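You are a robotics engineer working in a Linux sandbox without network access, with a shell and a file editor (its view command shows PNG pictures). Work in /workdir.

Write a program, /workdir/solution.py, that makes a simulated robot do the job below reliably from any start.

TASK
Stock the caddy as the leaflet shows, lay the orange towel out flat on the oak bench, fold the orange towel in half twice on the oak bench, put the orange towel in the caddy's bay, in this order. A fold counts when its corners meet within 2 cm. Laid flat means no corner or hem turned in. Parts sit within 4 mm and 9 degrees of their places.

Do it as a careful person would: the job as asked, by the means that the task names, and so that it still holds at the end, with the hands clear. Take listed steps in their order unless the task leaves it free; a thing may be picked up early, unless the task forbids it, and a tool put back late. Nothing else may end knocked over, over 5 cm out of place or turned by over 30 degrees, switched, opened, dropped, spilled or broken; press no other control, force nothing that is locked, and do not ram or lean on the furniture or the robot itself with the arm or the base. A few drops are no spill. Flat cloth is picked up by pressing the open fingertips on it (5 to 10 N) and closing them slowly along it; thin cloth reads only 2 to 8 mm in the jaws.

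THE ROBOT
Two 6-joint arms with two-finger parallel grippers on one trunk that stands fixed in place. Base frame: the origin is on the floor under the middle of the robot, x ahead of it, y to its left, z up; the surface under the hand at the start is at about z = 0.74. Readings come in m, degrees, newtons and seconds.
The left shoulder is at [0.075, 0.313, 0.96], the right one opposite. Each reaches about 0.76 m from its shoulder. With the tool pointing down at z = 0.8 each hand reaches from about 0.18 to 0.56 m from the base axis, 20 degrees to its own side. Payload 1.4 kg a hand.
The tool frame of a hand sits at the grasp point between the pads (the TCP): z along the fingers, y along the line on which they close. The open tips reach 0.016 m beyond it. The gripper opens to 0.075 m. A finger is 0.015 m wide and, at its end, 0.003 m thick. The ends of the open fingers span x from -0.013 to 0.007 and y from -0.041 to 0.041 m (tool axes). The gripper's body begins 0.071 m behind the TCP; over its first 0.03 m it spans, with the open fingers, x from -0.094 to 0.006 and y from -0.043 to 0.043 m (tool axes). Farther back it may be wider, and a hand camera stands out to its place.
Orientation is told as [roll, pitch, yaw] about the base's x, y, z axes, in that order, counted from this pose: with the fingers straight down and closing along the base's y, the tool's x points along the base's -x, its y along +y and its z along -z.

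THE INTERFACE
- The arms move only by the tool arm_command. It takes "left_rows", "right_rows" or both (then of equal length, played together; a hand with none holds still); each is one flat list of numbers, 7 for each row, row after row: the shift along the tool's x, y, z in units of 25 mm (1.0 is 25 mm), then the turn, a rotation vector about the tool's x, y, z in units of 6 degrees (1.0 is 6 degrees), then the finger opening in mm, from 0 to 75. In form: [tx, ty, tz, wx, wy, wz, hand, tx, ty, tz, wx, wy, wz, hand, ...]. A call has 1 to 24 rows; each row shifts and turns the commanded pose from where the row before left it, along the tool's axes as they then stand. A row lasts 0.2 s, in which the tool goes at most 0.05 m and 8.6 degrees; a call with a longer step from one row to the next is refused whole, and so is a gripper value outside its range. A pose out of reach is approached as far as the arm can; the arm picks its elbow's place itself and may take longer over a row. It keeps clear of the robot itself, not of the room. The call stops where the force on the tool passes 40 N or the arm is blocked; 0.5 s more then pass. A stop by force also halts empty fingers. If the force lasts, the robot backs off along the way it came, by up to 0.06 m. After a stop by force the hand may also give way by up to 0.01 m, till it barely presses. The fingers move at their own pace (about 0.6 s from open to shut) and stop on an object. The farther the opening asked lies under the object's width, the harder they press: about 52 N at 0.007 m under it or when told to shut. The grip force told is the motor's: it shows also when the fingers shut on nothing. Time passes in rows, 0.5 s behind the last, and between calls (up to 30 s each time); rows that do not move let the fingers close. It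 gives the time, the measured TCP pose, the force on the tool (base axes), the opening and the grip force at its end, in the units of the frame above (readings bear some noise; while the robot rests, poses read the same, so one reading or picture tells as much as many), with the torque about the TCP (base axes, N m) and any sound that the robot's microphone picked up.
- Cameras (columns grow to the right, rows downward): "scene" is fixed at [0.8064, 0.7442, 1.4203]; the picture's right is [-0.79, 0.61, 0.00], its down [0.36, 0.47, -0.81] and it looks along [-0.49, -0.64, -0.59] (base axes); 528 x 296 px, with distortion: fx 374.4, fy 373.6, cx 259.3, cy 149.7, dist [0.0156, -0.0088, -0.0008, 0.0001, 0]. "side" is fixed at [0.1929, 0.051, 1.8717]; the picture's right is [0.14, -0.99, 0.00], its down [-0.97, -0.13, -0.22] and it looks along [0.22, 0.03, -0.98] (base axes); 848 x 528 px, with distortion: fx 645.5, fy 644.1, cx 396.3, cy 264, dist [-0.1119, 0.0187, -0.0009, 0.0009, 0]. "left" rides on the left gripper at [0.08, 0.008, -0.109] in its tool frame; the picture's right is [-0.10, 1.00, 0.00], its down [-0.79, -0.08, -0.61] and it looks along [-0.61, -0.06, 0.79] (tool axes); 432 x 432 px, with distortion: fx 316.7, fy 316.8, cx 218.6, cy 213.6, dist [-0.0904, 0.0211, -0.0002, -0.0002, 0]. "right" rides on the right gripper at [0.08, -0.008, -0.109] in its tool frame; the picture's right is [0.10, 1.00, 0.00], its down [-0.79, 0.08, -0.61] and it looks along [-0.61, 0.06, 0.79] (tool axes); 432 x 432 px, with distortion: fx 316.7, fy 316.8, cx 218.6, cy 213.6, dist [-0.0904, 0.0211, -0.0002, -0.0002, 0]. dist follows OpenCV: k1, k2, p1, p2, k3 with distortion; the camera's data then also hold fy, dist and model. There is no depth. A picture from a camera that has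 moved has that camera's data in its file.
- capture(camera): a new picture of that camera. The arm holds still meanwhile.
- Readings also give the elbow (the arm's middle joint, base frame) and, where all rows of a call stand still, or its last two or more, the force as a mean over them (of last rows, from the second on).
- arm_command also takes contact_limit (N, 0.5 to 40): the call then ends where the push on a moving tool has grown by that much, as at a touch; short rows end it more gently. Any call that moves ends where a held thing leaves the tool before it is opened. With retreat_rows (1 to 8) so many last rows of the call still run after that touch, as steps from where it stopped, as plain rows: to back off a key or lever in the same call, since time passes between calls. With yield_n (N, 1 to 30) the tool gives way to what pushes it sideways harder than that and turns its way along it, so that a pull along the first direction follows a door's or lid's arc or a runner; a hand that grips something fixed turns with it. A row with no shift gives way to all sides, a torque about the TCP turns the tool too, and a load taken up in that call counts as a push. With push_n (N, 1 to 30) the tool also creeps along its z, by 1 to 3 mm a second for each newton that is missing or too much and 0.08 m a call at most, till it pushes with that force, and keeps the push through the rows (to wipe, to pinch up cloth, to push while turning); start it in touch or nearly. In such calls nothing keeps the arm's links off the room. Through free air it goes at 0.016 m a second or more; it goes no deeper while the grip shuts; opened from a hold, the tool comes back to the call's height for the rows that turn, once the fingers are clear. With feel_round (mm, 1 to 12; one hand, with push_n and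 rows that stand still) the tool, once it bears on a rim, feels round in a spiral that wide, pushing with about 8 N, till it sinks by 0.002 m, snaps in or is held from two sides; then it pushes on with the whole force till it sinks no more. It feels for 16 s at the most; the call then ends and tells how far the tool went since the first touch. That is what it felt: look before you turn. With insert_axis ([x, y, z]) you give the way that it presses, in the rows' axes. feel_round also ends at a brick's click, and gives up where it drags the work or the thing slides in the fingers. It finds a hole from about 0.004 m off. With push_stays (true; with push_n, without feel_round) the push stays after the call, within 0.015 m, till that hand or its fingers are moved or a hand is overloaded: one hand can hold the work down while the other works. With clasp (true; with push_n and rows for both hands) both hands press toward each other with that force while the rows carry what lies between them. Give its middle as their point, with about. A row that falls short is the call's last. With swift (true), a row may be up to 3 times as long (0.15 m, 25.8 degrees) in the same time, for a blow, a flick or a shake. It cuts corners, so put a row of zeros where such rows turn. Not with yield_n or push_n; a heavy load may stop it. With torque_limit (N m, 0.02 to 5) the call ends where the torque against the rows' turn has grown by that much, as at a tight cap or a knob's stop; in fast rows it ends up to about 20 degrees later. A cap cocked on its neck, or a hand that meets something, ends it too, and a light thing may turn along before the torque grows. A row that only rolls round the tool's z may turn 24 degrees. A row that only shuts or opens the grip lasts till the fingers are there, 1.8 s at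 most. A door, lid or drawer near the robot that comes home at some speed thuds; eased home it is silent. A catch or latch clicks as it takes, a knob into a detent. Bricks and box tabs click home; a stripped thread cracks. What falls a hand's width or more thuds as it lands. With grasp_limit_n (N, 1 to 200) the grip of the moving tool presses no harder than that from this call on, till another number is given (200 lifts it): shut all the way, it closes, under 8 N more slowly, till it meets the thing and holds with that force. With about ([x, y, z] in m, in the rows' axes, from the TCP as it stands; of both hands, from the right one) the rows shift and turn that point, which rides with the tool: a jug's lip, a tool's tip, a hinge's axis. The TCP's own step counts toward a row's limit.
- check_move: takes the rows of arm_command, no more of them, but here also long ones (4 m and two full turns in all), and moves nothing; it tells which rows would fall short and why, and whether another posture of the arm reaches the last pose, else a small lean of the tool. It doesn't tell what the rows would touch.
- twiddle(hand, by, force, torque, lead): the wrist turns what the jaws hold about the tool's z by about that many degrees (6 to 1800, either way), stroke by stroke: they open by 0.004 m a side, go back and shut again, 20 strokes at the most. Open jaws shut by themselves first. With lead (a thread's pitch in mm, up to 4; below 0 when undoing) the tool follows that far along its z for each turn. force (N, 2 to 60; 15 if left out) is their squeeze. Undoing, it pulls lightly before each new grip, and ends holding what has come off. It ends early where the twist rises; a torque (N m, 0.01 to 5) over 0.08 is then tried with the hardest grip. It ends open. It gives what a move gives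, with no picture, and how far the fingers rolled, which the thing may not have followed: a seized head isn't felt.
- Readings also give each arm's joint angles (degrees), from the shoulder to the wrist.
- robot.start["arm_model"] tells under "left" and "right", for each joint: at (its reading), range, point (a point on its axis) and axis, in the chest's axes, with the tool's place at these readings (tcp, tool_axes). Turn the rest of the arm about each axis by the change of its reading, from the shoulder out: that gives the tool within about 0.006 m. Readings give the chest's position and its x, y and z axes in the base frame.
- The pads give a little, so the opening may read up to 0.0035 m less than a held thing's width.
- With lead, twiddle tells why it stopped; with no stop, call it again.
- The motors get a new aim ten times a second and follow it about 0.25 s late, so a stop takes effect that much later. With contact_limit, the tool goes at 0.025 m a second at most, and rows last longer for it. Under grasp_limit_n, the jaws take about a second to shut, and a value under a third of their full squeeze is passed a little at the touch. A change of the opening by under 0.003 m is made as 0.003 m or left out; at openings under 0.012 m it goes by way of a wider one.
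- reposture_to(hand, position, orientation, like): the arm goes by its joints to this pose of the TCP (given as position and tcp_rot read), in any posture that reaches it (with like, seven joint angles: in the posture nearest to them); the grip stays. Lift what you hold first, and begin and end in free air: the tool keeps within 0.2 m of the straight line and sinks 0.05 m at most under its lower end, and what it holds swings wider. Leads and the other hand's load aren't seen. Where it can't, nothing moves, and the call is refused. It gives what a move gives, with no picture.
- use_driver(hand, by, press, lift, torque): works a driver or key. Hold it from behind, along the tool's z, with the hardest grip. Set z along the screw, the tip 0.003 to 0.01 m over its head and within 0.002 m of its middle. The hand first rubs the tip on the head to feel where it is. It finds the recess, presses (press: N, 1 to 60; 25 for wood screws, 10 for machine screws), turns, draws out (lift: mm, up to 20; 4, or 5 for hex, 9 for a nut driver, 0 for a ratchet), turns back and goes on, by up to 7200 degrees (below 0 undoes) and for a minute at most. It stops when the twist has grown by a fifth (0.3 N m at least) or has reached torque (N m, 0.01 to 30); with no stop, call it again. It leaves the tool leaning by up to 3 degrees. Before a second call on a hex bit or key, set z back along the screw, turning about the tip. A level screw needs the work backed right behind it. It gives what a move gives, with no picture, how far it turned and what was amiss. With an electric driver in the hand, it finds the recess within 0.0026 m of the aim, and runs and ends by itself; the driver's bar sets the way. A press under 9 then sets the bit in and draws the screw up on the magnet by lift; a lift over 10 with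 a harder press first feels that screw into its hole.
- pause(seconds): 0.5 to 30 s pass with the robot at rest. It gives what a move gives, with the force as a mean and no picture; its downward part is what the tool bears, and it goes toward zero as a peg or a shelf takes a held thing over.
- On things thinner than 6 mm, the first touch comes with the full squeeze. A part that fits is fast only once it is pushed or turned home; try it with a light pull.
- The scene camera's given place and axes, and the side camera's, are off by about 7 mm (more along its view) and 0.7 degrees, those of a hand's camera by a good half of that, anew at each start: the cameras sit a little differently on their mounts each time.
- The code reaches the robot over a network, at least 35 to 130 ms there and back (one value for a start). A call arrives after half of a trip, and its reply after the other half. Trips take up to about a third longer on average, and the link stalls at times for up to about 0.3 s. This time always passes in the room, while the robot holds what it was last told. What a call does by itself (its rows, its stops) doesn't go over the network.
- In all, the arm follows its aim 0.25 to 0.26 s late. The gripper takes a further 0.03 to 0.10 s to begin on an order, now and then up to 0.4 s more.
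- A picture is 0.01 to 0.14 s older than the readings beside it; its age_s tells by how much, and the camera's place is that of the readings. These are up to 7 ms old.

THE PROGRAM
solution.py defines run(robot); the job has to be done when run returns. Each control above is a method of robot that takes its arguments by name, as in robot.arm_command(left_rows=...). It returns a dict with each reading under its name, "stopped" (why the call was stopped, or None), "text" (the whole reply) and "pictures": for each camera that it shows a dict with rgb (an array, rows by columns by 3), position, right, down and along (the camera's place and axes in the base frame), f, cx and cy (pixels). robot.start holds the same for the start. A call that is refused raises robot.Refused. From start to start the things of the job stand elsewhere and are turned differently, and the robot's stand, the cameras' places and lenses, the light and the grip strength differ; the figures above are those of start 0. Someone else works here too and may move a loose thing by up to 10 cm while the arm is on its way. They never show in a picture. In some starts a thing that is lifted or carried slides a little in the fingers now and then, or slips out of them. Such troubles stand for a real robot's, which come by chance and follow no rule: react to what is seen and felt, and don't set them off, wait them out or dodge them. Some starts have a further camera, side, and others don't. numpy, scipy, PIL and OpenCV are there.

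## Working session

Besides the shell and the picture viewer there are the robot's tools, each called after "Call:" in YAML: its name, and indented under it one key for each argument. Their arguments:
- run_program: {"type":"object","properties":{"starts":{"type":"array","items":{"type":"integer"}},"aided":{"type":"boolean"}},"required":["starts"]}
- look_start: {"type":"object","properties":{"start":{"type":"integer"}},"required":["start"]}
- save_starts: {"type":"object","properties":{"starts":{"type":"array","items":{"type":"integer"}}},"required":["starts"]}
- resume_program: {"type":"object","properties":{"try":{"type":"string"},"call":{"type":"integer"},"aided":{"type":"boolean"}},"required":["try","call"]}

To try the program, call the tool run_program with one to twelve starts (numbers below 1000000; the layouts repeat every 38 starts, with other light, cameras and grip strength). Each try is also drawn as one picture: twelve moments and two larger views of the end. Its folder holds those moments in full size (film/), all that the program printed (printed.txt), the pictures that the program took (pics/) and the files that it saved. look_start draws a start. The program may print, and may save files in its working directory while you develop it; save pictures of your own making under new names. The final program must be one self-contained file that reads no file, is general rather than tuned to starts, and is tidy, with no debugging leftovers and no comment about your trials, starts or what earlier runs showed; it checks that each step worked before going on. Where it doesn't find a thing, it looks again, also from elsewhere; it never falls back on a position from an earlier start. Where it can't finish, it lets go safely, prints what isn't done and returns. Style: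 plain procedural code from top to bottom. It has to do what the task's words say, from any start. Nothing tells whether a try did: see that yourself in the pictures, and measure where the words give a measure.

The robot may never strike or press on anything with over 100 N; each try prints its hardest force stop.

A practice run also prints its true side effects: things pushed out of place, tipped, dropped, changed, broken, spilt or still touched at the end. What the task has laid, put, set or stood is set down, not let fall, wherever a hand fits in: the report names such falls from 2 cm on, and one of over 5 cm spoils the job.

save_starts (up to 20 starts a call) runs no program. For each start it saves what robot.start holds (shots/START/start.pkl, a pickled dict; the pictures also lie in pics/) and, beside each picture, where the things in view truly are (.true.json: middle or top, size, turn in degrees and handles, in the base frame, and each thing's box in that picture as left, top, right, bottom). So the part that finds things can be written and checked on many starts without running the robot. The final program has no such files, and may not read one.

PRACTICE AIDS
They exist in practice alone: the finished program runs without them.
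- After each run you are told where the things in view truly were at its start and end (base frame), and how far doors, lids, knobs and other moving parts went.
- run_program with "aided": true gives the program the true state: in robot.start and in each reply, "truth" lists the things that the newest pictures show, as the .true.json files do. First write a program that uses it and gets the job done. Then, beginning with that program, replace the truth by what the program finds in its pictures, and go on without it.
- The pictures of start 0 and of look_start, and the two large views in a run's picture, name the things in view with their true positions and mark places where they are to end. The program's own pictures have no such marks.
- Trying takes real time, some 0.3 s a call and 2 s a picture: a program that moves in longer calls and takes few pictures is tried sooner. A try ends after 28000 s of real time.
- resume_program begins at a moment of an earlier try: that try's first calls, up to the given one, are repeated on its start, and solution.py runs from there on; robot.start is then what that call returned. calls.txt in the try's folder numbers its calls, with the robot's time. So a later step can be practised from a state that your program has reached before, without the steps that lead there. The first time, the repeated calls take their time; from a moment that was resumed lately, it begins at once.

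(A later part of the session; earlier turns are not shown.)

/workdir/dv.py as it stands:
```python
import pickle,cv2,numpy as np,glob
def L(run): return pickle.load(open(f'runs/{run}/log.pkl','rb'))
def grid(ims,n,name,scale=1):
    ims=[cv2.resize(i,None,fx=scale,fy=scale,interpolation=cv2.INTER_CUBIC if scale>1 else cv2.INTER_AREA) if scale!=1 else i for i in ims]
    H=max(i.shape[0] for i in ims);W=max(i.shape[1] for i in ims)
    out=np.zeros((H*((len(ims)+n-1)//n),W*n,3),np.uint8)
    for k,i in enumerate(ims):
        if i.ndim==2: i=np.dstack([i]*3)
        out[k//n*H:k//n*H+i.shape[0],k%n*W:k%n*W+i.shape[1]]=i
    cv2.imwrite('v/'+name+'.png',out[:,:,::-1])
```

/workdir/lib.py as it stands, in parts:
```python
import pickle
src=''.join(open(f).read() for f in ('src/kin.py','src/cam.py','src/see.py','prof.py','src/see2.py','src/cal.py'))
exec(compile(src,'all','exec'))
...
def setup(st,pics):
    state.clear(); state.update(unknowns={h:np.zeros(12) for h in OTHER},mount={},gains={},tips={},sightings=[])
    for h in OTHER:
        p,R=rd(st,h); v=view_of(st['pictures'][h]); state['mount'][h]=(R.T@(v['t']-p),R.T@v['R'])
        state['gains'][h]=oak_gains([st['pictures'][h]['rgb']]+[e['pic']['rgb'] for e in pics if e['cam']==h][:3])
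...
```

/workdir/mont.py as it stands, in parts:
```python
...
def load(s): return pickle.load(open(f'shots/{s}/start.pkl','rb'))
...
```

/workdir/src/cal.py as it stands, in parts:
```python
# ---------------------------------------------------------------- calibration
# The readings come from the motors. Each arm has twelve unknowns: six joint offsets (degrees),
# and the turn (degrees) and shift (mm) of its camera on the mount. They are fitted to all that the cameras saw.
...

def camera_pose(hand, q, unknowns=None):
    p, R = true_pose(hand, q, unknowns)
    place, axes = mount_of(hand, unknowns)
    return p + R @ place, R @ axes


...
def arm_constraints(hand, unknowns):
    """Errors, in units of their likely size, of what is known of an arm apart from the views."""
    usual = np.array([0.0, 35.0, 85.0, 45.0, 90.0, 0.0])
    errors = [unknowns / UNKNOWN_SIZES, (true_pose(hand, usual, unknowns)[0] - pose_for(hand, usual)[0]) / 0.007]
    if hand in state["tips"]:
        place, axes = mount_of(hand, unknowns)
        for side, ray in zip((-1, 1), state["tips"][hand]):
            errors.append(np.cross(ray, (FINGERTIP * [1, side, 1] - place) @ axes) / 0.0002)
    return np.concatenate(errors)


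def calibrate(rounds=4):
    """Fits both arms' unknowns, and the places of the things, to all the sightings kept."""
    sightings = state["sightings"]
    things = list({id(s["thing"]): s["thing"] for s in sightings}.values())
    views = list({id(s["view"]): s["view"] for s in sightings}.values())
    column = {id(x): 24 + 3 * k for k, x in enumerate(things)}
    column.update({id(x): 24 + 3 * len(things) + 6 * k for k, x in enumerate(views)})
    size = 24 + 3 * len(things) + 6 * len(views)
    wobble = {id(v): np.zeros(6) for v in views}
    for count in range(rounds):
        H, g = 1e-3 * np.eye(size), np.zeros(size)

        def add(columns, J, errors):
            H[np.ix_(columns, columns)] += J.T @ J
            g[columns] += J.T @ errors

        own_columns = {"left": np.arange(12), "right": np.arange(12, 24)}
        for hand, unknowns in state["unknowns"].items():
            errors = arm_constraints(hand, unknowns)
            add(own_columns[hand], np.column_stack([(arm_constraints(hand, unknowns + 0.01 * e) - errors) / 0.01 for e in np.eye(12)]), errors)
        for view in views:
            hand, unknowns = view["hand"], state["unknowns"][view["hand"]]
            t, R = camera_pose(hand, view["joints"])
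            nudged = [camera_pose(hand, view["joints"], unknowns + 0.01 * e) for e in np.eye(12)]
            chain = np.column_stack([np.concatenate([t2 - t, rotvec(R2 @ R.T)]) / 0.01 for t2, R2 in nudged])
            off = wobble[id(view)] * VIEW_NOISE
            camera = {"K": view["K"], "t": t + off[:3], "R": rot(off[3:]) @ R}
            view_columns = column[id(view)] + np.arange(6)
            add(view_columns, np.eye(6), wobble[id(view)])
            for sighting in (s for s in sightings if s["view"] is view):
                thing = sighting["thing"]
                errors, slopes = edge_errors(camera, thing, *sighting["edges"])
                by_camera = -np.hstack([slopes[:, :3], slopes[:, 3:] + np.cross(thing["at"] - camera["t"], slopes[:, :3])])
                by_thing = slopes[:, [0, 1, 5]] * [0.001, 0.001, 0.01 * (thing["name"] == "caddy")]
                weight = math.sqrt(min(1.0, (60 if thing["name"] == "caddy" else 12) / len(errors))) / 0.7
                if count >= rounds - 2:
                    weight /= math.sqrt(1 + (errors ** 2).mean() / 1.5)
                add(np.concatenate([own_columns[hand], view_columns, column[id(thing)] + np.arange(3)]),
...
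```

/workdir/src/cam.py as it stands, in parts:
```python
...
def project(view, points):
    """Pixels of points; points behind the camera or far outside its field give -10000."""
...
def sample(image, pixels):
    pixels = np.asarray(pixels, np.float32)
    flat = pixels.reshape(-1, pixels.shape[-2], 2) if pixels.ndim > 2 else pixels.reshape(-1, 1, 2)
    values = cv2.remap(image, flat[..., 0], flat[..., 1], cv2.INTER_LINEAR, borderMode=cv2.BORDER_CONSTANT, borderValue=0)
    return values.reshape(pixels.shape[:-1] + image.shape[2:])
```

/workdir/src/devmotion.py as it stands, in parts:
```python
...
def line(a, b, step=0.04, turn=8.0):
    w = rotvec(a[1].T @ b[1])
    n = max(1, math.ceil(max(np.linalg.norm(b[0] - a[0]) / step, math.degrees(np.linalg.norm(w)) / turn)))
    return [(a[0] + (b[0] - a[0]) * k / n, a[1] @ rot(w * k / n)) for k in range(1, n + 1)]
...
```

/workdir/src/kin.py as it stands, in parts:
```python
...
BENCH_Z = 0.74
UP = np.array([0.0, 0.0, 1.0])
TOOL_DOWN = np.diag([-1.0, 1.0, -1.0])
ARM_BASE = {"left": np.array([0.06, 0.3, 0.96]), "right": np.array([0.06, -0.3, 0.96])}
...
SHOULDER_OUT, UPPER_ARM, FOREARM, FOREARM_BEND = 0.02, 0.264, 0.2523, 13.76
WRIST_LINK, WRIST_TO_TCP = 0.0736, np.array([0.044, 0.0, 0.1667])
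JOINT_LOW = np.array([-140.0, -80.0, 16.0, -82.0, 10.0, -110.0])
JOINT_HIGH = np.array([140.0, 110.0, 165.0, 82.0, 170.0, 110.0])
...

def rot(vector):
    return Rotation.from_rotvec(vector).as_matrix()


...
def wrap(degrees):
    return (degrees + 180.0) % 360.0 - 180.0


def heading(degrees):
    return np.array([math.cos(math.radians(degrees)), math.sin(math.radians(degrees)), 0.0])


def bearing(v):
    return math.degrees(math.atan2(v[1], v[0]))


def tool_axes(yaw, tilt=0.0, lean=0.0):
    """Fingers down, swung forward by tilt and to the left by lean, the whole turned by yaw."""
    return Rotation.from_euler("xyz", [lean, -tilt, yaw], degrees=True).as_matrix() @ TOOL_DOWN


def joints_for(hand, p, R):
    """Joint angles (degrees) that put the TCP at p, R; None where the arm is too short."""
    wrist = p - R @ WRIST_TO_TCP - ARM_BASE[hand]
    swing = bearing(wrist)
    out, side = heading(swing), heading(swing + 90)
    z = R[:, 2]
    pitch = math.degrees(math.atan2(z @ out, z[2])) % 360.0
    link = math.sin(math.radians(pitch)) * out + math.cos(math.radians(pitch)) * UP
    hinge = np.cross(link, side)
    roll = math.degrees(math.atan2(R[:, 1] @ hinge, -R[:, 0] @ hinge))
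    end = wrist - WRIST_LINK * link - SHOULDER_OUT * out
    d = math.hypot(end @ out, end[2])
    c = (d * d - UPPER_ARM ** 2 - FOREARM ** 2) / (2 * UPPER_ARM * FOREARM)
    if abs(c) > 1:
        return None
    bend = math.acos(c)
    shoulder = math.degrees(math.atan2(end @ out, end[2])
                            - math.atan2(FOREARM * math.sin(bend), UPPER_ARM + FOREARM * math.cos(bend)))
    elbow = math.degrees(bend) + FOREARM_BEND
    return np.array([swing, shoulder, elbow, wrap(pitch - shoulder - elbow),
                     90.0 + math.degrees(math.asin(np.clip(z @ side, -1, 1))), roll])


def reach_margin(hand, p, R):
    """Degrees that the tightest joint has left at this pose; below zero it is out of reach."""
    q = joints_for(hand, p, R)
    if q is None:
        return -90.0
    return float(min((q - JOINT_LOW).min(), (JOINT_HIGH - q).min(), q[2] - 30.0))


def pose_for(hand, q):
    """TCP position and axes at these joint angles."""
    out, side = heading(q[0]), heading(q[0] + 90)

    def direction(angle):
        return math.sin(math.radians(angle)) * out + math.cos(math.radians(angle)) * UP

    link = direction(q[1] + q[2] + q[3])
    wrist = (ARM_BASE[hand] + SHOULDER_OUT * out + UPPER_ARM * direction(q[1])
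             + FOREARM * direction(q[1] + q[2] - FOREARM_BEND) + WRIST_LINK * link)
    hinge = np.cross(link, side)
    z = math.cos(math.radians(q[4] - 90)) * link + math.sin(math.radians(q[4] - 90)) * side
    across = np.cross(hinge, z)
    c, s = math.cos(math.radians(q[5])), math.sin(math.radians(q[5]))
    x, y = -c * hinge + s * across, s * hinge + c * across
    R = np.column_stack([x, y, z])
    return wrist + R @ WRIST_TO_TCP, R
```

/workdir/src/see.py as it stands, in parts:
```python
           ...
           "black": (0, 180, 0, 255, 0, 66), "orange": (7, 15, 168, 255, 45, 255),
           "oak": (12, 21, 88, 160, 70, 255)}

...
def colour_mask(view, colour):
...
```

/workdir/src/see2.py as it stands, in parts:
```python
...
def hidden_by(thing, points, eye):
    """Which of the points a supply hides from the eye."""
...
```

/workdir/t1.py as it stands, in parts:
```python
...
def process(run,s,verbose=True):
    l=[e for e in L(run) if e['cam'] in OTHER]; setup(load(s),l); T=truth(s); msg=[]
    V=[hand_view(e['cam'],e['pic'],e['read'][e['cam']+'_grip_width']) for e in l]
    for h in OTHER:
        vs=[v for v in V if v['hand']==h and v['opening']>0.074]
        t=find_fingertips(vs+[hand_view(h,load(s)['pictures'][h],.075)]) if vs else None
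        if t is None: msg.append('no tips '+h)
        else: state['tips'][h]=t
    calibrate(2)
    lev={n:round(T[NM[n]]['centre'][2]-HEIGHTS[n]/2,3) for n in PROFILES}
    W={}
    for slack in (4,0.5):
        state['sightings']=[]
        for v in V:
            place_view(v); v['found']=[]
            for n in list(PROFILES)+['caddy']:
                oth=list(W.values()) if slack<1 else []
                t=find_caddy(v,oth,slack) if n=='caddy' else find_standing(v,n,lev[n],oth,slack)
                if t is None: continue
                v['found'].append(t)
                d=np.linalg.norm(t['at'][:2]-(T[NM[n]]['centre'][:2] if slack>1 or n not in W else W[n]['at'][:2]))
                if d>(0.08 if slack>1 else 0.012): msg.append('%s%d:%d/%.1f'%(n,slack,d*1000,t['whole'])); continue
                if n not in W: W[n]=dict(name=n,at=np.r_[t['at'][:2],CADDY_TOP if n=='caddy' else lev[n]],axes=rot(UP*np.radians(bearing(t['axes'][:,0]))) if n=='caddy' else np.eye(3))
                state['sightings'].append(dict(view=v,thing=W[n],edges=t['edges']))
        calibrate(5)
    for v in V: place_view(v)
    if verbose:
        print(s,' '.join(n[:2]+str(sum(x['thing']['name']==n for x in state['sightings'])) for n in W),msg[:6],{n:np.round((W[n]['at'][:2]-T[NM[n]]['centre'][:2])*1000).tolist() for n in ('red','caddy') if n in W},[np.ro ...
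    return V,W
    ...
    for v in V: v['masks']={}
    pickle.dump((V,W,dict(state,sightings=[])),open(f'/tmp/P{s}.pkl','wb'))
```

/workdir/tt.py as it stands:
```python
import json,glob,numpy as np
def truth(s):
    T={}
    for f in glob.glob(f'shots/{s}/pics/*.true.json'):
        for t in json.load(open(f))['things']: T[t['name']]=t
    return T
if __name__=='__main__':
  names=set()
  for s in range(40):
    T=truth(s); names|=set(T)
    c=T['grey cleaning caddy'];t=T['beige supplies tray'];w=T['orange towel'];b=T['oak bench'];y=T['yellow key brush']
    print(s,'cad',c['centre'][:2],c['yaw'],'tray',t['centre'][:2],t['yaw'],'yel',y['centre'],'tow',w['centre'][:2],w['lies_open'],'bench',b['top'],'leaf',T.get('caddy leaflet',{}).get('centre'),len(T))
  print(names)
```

```bash
cd /workdir
python - <<'E'
s=open('src/kin.py').read()
s=s.replace('''"""Joint angles (degrees) that put the TCP at p, R; None where the arm is too short."""''','''"""Joint angles (degrees) that put the TCP at p, R; the elbow is straight where the arm is too short."""''')
s=s.replace('''    c = (d * d - UPPER_ARM ** 2 - FOREARM ** 2) / (2 * UPPER_ARM * FOREARM)
    if abs(c) > 1:
        return None
    bend = math.acos(c)
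''','''    bend = math.acos(min(1.0, max(-1.0, (d * d - UPPER_ARM ** 2 - FOREARM ** 2) / (2 * UPPER_ARM * FOREARM))))
''')
a=s.index('def reach_margin'); b=s.index('def pose_for')
s=s[:a]+'''def joint_margin(q):
    """Degrees that the tightest joint has left; below zero the pose is out of reach."""
    return float(min((q - JOINT_LOW).min(), (JOINT_HIGH - q).min()))


'''+s[b:]
s=s.replace('[-140.0, -80.0, 16.0,','[-140.0, -80.0, 30.0,')
s=s.replace('''def rot(vector):
    return Rotation.from_rotvec(vector).as_matrix()
''','''def cross(a, b):
    return np.array([a[1] * b[2] - a[2] * b[1], a[2] * b[0] - a[0] * b[2], a[0] * b[1] - a[1] * b[0]])


def rot(vector):
    return cv2.Rodrigues(np.asarray(vector, float))[0]
''')
s=s.replace('np.cross(link, side)','cross(link, side)').replace('np.cross(hinge, z)','cross(hinge, z)')
s=s.replace('''Rotation.from_euler("xyz", [lean, -tilt, yaw], degrees=True).as_matrix() @ TOOL_DOWN''','''rot([0, 0, math.radians(yaw)]) @ rot([0, -math.radians(tilt), 0]) @ rot([math.radians(lean), 0, 0]) @ TOOL_DOWN''')
open('src/kin.py','w').write(s)
s=open('src/cal.py').read()
a=s.index('# The readings come'); b=s.index('def camera_pose')
s=s[:a]+'''# The readings come from the motors. Each arm has twenty unknowns, fitted to all that the cameras saw:
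# six joint offsets and two twists of the hand (degrees), shifts of the hand and of the whole arm (mm),
# and the turn (degrees) and shift (mm) of its camera on the mount.

UNKNOWN_SIZES = np.array([0.15, 0.2, 0.2, 2.5, 2.2, 2.2, 2.2, 1.6] + [1.5] * 3 + [1.0] * 3 + [0.4] * 3 + [2.7, 2.7, 5.5])
UNKNOWNS = len(UNKNOWN_SIZES)
USUAL_POSTURE = np.array([0.0, 25.0, 80.0, 75.0, 90.0, 0.0])
VIEW_NOISE = np.array([0.0008] * 3 + [math.radians(0.12)] * 3)
FINGERTIP = np.array([0.0063, 0.0397, 0.016])
state = {}


def true_pose(hand, q, unknowns=None):
    """Where the tool truly is at these joint readings. The readings are right about its place in the usual posture."""
    u = state["unknowns"][hand] if unknowns is None else unknowns
    upper, fore, wrist = np.sin(np.radians([q[1], q[1] + q[2] - FOREARM_BEND, q[1] + q[2] + q[3]]))
    sag = np.array([0, 0.29 * upper - 0.4 * fore, 0.5 * fore, 0.4 + 0.55 * wrist, 0, 0])
    p, R = pose_for(hand, q + sag + u[:6])
    usual = pose_for(hand, USUAL_POSTURE + u[:6] * [0, 0, 0, 1, 1, 1])[0] - pose_for(hand, USUAL_POSTURE)[0]
    roll = math.radians(q[5])
    R = R @ rot(np.radians([-math.cos(roll) * u[6], math.sin(roll) * u[6], u[7]]))
    return p - usual + (R @ (u[8:11] + [-0.8, 0, -2.6]) + u[11:14] + [3.5, 0, -1.3]) / 1000.0, R


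def read_joints(hand, p, R):
    """The joint readings at which the tool truly stands at p, R."""
    aim, axes = p, R
    for _ in range(4):
        q = joints_for(hand, aim, axes)
        (got, got_axes), (plain, plain_axes) = true_pose(hand, q), pose_for(hand, q)
        aim, axes = p + plain - got, plain_axes @ got_axes.T @ R
    return joints_for(hand, aim, axes)


def mount_of(hand, unknowns=None):
    u = state["unknowns"][hand] if unknowns is None else unknowns
    place, axes = state["mount"][hand]
    return place + axes @ u[17:] / 1000.0, axes @ rot(np.radians(u[14:17]))


'''+s[b:]
a=s.index('    usual = np.array([0.0, 35'); b=s.index('    if hand in state["tips"]:\n        place')
s=s[:a]+'    errors = [unknowns / UNKNOWN_SIZES]\n'+s[b:]
s=s.replace('24 + 3 *','2 * UNKNOWNS + 3 *').replace('np.arange(12), "right": np.arange(12, 24)','np.arange(UNKNOWNS), "right": UNKNOWNS + np.arange(UNKNOWNS)').replace('np.eye(12)','np.eye(UNKNOWNS)')
open('src/cal.py','w').write(s)
s=open('lib.py').read().replace('np.zeros(12)','np.zeros(UNKNOWNS)'); open('lib.py','w').write(s)
s=open('t1.py').read().replace('[h][6:9]','[h][14:17]'); open('t1.py','w').write(s)
E
export OMP_NUM_THREADS=1; time (python t1.py 1 2 3 4 8 12 > /tmp/o1 2>&1 &  python t1.py 6 9 27 35 18 37 > /tmp/o2 2>&1; wait); cat /tmp/o1 /tmp/o2 | cut -c1-250 | tr -d "'"
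cat > t11.py <<'E'
from lib import *
from tt import truth
C={}
for s in (1,2,3,4,6,8,9,12,18,27,35,37):
    V,W,st=pickle.load(open(f'/tmp/P{s}.pkl','rb')); state.update(st); T=truth(s)
    t=T['beige supplies tray']; A=rot(UP*np.radians(t['yaw'])); o=np.r_[t['centre'][:2],.744]
    g=np.random.rand(300,3)*2-1
    P={'tray':o+(g*[.07,.125,0])@A.T}
    a=np.random.rand(300)*6.28; d=np.c_[np.cos(a),np.sin(a),0*a]; d/=np.max(abs(d[:,:2])/[.10,.15],axis=1)[:,None]; P['oak']=o*[1,1,0]+[0,0,.74]+d@A.T
    if 'caddy leaflet' in T:
        t=T['caddy leaflet']; A=rot(UP*np.radians(t['yaw']+90)); o=np.r_[t['centre'][:2],.74]+A@[-.0965,0,0]; u=np.random.rand(300)*.03+.003
        P['leaf']=o+np.c_[u*.45,g[:,1]*.2,u*.89]@A.T
    row=[]
    for k,p in P.items():
        c=[]
        for v in V:
            px=project(v,p); ok=sample(v['clear'],px)>.99
            for o in W.values():
                if o['name']!='caddy': ok&=~hidden_by(o,p,v['t'])
            c.append(sample(v['hsv'],px)[ok])
        c=np.concatenate(c)
        if len(c): row.append(k+str(np.percentile(c,[10,50,90],axis=0).T.round().astype(int).tolist()).replace(' ',''))
    print(s,*row)
E
python t11.py
```

```text
1 ca7 ye6 wh7 re5 pi6 pu7 gr6 bl7 [pink4:742/0.9, pink0:745/0.5, caddy0:17/0.6] {red: [1.0, 2.0], caddy: [-2.0, -1.0]} [[0.5, -0.1, 0.2], [-0.4, 0.3, -0.1]]
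2 ca8 ye8 wh8 re7 bl8 pi6 pu7 gr6 [] {red: [-0.0, -3.0], caddy: [-1.0, 2.0]} [[-0.3, -0.2, -0.1], [-0.2, 1.9, 0.8]]
3 ca5 ye6 wh7 re7 bl8 pi8 pu4 gr6 [pink4:651/1.0, pink0:653/0.6] {red: [-0.0, 1.0], caddy: [-1.0, -1.0]} [[0.1, -0.1, -0.2], [-0.2, 0.2, 0.4]]
4 ca8 wh8 re8 pi9 pu9 gr7 ye5 bl8 [blue4:103/0.5] {red: [0.0, 3.0], caddy: [2.0, -2.0]} [[0.2, 0.2, 0.4], [0.1, -0.0, -0.0]]
8 ca6 ye7 wh9 re7 bl7 pi8 pu7 gr7 [pink4:789/1.0] {red: [0.0, 3.0], caddy: [-2.0, -3.0]} [[0.4, 0.3, 0.2], [-0.4, 0.3, -0.1]]
12 ca8 ye8 wh7 pi6 pu7 gr5 re5 bl6 [pink4:755/1.0] {red: [1.0, 2.0], caddy: [-1.0, -3.0]} [[0.2, 0.2, 0.3], [-0.1, 0.1, 0.1]]
6 ca6 ye8 wh7 re6 pi6 pu5 gr5 bl6 [red4:764/0.7] {red: [-1.0, 3.0], caddy: [3.0, -3.0]} [[0.1, -0.5, 0.4], [-0.3, 0.4, 0.1]]
9 ca9 wh6 bl8 pi7 pu6 gr8 ye7 re6 [] {red: [-1.0, 2.0], caddy: [0.0, -3.0]} [[-0.0, 0.3, 0.2], [-0.3, 0.1, -0.1]]
27 ca6 ye7 wh6 re7 bl8 pi8 pu6 gr6 [] {red: [0.0, 3.0], caddy: [0.0, -1.0]} [[-0.2, -0.2, -0.1], [0.1, 0.3, 0.1]]
35 ca10 ye9 wh6 re6 bl8 pi8 pu6 gr7 [red4:419/0.7, blue0:15/0.4] {red: [-2.0, 2.0], caddy: [3.0, -3.0]} [[0.0, 0.2, -0.1], [-0.3, 0.3, -0.1]]
18 ca8 ye8 wh8 pi7 pu7 gr6 re6 bl7 [red4:648/0.7] {red: [0.0, 2.0], caddy: [3.0, -4.0]} [[-0.4, -0.6, -0.4], [0.1, 0.7, 0.1]]
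37 ca8 ye6 wh7 re6 bl9 pi9 pu7 gr7 [red4:620/0.7] {red: [-1.0, 2.0], caddy: [2.0, -4.0]} [[0.2, 0.2, -0.2], [-0.3, 0.5, 0.1]]
1 tray[[16,17,19],[72,81,88],[138,179,216]] oak[[15,15,16],[106,114,123],[151,211,236]] leaf[[13,15,17],[32,40,51],[46,208,252]]
2 tray[[16,18,19],[69,80,90],[112,139,162]] oak[[15,16,16],[107,117,131],[117,169,185]]
3 tray[[14,16,17],[67,80,90],[139,185,220]] oak[[14,15,16],[103,115,125],[160,203,227]] leaf[[10,11,13],[32,37,53],[57,204,238]]
4 tray[[14,16,18],[64,77,84],[109,140,169]] oak[[14,15,16],[104,114,121],[140,168,188]]
6 tray[[16,17,19],[66,76,82],[123,157,180]] oak[[15,16,16],[102,112,121],[139,180,196]]
8 tray[[14,16,18],[70,81,92],[128,168,194]] oak[[14,16,16],[100,114,125],[131,190,215]] leaf[[9,12,14],[29,37,79],[59,195,226]]
9 tray[[16,18,20],[65,75,83],[104,137,161]] oak[[15,16,16],[104,116,127],[126,148,168]]
12 tray[[15,17,18],[73,80,85],[120,157,184]] oak[[15,15,16],[102,112,122],[154,178,206]]
18 tray[[16,18,19],[67,78,87],[103,128,154]] oak[[15,16,16],[105,116,126],[123,153,172]]
27 tray[[15,17,19],[65,77,84],[121,160,185]] oak[[15,15,16],[106,117,128],[142,170,194]]
35 tray[[16,17,19],[66,76,84],[120,148,179]] oak[[15,15,16],[99,111,120],[135,175,190]]
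37 tray[[16,17,19],[68,77,86],[111,139,168]] oak[[15,15,16],[102,114,122],[135,164,188]]
real	1m49.938s
user	3m23.031s
sys	0m1.809s
```

```bash
cd /workdir && python - <<'E'
s=open('src/cal.py').read()
s=s.replace('+ [3.5, 0, -1.3])','+ [3.5, -8.0 * ARM_BASE[hand][1], -1.3])')
s=s.replace('''            add(view_columns, np.eye(6), wobble[id(view)])
''','''            trust = 1.0 / math.sqrt(1 + (wobble[id(view)] ** 2).sum() / 12)
            add(view_columns, trust * np.eye(6), trust * wobble[id(view)])
''')
open('src/cal.py','w').write(s)
s=open('src/see.py').read()
s=s.replace('"oak": (12, 21, 88, 160, 70, 255)}','"oak": (12, 19, 95, 150, 90, 255), "beige": (13, 23, 58, 93, 70, 255), "paper": (0, 180, 0, 57, 100, 255)}')
open('src/see.py','w').write(s)
E
cat > src/bench.py <<'E'


# ---------------------------------------------------------------- the bench, the tray and the leaflet

CELL = 0.004
MAP_X, MAP_Y = np.arange(0.12, 0.92, CELL), np.arange(-0.68, 0.68, CELL)
MAP_POINTS = np.stack(np.broadcast_arrays(MAP_X[:, None], MAP_Y[None, :], BENCH_Z), -1)
TRAY_HALF, TRAY_TOP = np.array([0.135, 0.08]), 0.753
LEAFLET_HALF, LEAFLET_TOP, LEAFLET_SLOPE = 0.21, 0.265, math.radians(63)


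def share_of(views, colour, points):
    """For each point the share of views that show this colour there, and the number of views that show the point."""
    hits, seen = 0.0, 0.0
    for view in views:
        pixels = project(view, points)
        clear = sample(view["clear"], pixels) > 0.99
        hits, seen = hits + clear * sample(colour_mask(view, colour), pixels), seen + clear
    return hits / np.maximum(seen, 1), seen


def map_value(grid, points):
    return sample(grid.astype(np.float32), (np.asarray(points)[..., 1::-1] - [MAP_Y[0], MAP_X[0]]) / CELL)


def best_place(views, marks, xs, ys, yaws):
    """The level place and yaw at which marks, rows of (colour, own points, weight), best show their colours."""
    steps = np.array([xs[1] - xs[0], ys[1] - ys[0], yaws[1] - yaws[0]])
    for _ in range(3):
        places = np.stack(np.meshgrid(xs, ys, yaws, indexing="ij"), -1).reshape(-1, 3)
        turn = np.exp(1j * np.radians(places[:, 2:]))
        score = 0.0
        for colour, own, weight in marks:
            flat = (places[:, :1] + 1j * places[:, 1:2]) + turn * (own[:, 0] + 1j * own[:, 1])
            share, seen = share_of(views, colour, np.stack(np.broadcast_arrays(flat.real, flat.imag, BENCH_Z + own[:, 2]), -1))
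            score = score + weight * np.where(seen > 0, share, 0.3).mean(1)
        best = places[np.argmax(score)]
        steps = steps / 2.5
        xs, ys, yaws = (best[k] + steps[k] * np.arange(-3, 4) for k in range(3))
    return {"at": np.array([best[0], best[1], BENCH_Z]), "axes": rot(UP * math.radians(best[2])), "score": float(score.max())}


def rim_points(half, z):
    along = np.linspace(-0.9, 0.9, 7)
    return np.array([[s * half[0], a * half[1], z] for s in (-1, 1) for a in along[1::2]] + [[a * half[0], s * half[1], z] for s in (-1, 1) for a in along])


def find_tray(views, near):
    marks = [("beige", rim_points(TRAY_HALF - 0.014, 0.004), 0.6), ("beige", rim_points(TRAY_HALF - 0.03, 0.004), 0.4),
             ("beige", rim_points(TRAY_HALF + 0.008, 0.008), -0.6), ("oak", rim_points(TRAY_HALF - 0.003, 0.011), -0.5)]
    span = np.arange(-0.12, 0.121, 0.02)
    tray = best_place(views, marks, near[0] + span, near[1] + span, np.arange(-90, 90, 10.0))
    return tray if tray["score"] > 0.25 else None


def find_leaflet(views):
    """The leaning leaflet, by the middle of its foot edge; its own x points behind it."""
    def face(up, across):
        return np.array([[u * math.cos(LEAFLET_SLOPE), a, u * math.sin(LEAFLET_SLOPE)] for u in up for a in across])

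    width = np.linspace(-0.2, 0.2, 11)
    before = np.array([[x, a, 0] for x in (-0.006, -0.025) for a in width])
    marks = [("paper", face((0.006, 0.025), width), 1.0), ("paper", before, -1.0),
             ("paper", face((0.01, 0.04, 0.08), (-0.203, 0.203)), 0.4), ("paper", face((0.005, 0.02), (-0.22, 0.22)), -0.4), ("oak", before, 0.5)]
    leaflet = best_place(views, marks, np.arange(0.44, 0.84, 0.02), np.arange(-0.4, 0.41, 0.04), np.arange(-30, 31, 6.0))
    return leaflet if leaflet["score"] > 0.7 else None
E
sed -i "s#'src/cal.py')#'src/cal.py','src/bench.py')#" lib.py; cat > t12.py <<'E'
from lib import *
from tt import truth
import time
ims=[]
for s in (1,2,3,4,6,8,9,12,18,27,35,37):
    V,W,st=pickle.load(open(f'/tmp/P{s}.pkl','rb')); state.update(st); T=truth(s); t0=time.time()
    tr=find_tray(V[:8],np.mean([W[n]['at'] for n in ('red','white','pink')],0)); lf=find_leaflet(V)
    t=T['beige supplies tray']; o='%d tray %s %.0f %.2f'%(s,np.round((tr['at'][:2]-t['centre'][:2])*1000),wrap(2*(bearing(tr['axes'][:,0])-t['yaw']-90))/2,tr['score']) if tr else 'no tray'
    if lf:
        o+=' leaf %s %.0f %.2f'%(np.round(lf['at'][:2],3),bearing(lf['axes'][:,0]),lf['score'])
        if 'caddy leaflet' in T: t=T['caddy leaflet']; o+=' true %s %.0f'%(np.round((np.r_[t['centre'][:2],0]-.0965*heading(t['yaw']+90))[:2],3),t['yaw']+90)
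    print(o,round(time.time()-t0,1))
    oak,seen=share_of(V,'oak',MAP_POINTS); im=np.dstack([share_of(V,'orange',MAP_POINTS)[0],oak,np.where(seen>0,share_of(V,'paper',MAP_POINTS)[0]*.6+.2,0)]); im=(im*255).astype(np.uint8).copy()
    P=lambda p:(int((p[1]-MAP_Y[0])/CELL),int((p[0]-MAP_X[0])/CELL))
    fx=T['oak bench']['top'][0]-.39; cv2.line(im,P([fx,-.68]),P([fx,.68]),(255,255,255))
    if lf: cv2.line(im,P(lf['at']+lf['axes']@[0,-.21,0]),P(lf['at']+lf['axes']@[0,.21,0]),(255,0,255))
    ims.append(im[::-1,::-1])
grid(ims,4,'a',1.2)
E
python t12.py
```

```text
1 tray [-8. -3.] -1 0.53 leaf [0.585 0.03 ] 6 1.61 true [0.583 0.031] 5 1.0
2 tray [-4. -4.] 0 0.53 leaf [ 0.617 -0.04 ] -1 1.52 1.0
3 tray [-10.   3.] 0 0.53 leaf [ 0.608 -0.051] 8 1.31 true [ 0.608 -0.058] 7 0.9
4 tray [-2.  1.] -0 0.52 leaf [ 0.793 -0.056] 1 1.34 1.0
6 tray [2. 0.] 1 0.58 leaf [0.565 0.04 ] -1 1.53 0.9
8 tray [-3. -0.] 1 0.48 leaf [ 0.653 -0.08 ] -13 1.38 true [ 0.647 -0.077] -12 1.0
9 tray [-1.  0.] -1 0.54 leaf [ 0.788 -0.272] 17 1.33 1.0
12 tray [-1. -1.] -1 0.62 leaf [0.712 0.04 ] 7 1.45 0.9
18 tray [-3.  1.] 1 0.55 leaf [ 0.748 -0.08 ] 13 1.50 0.9
27 tray [-2.  1.] -0 0.59 leaf [ 0.711 -0.11 ] 14 1.48 0.8
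35 tray [ 2. -0.] 1 0.59 leaf [ 0.745 -0.064] -18 1.43 0.9
37 tray [ 2. -0.] -1 0.55 leaf [ 0.74 -0.08] 0 1.33 0.9
```

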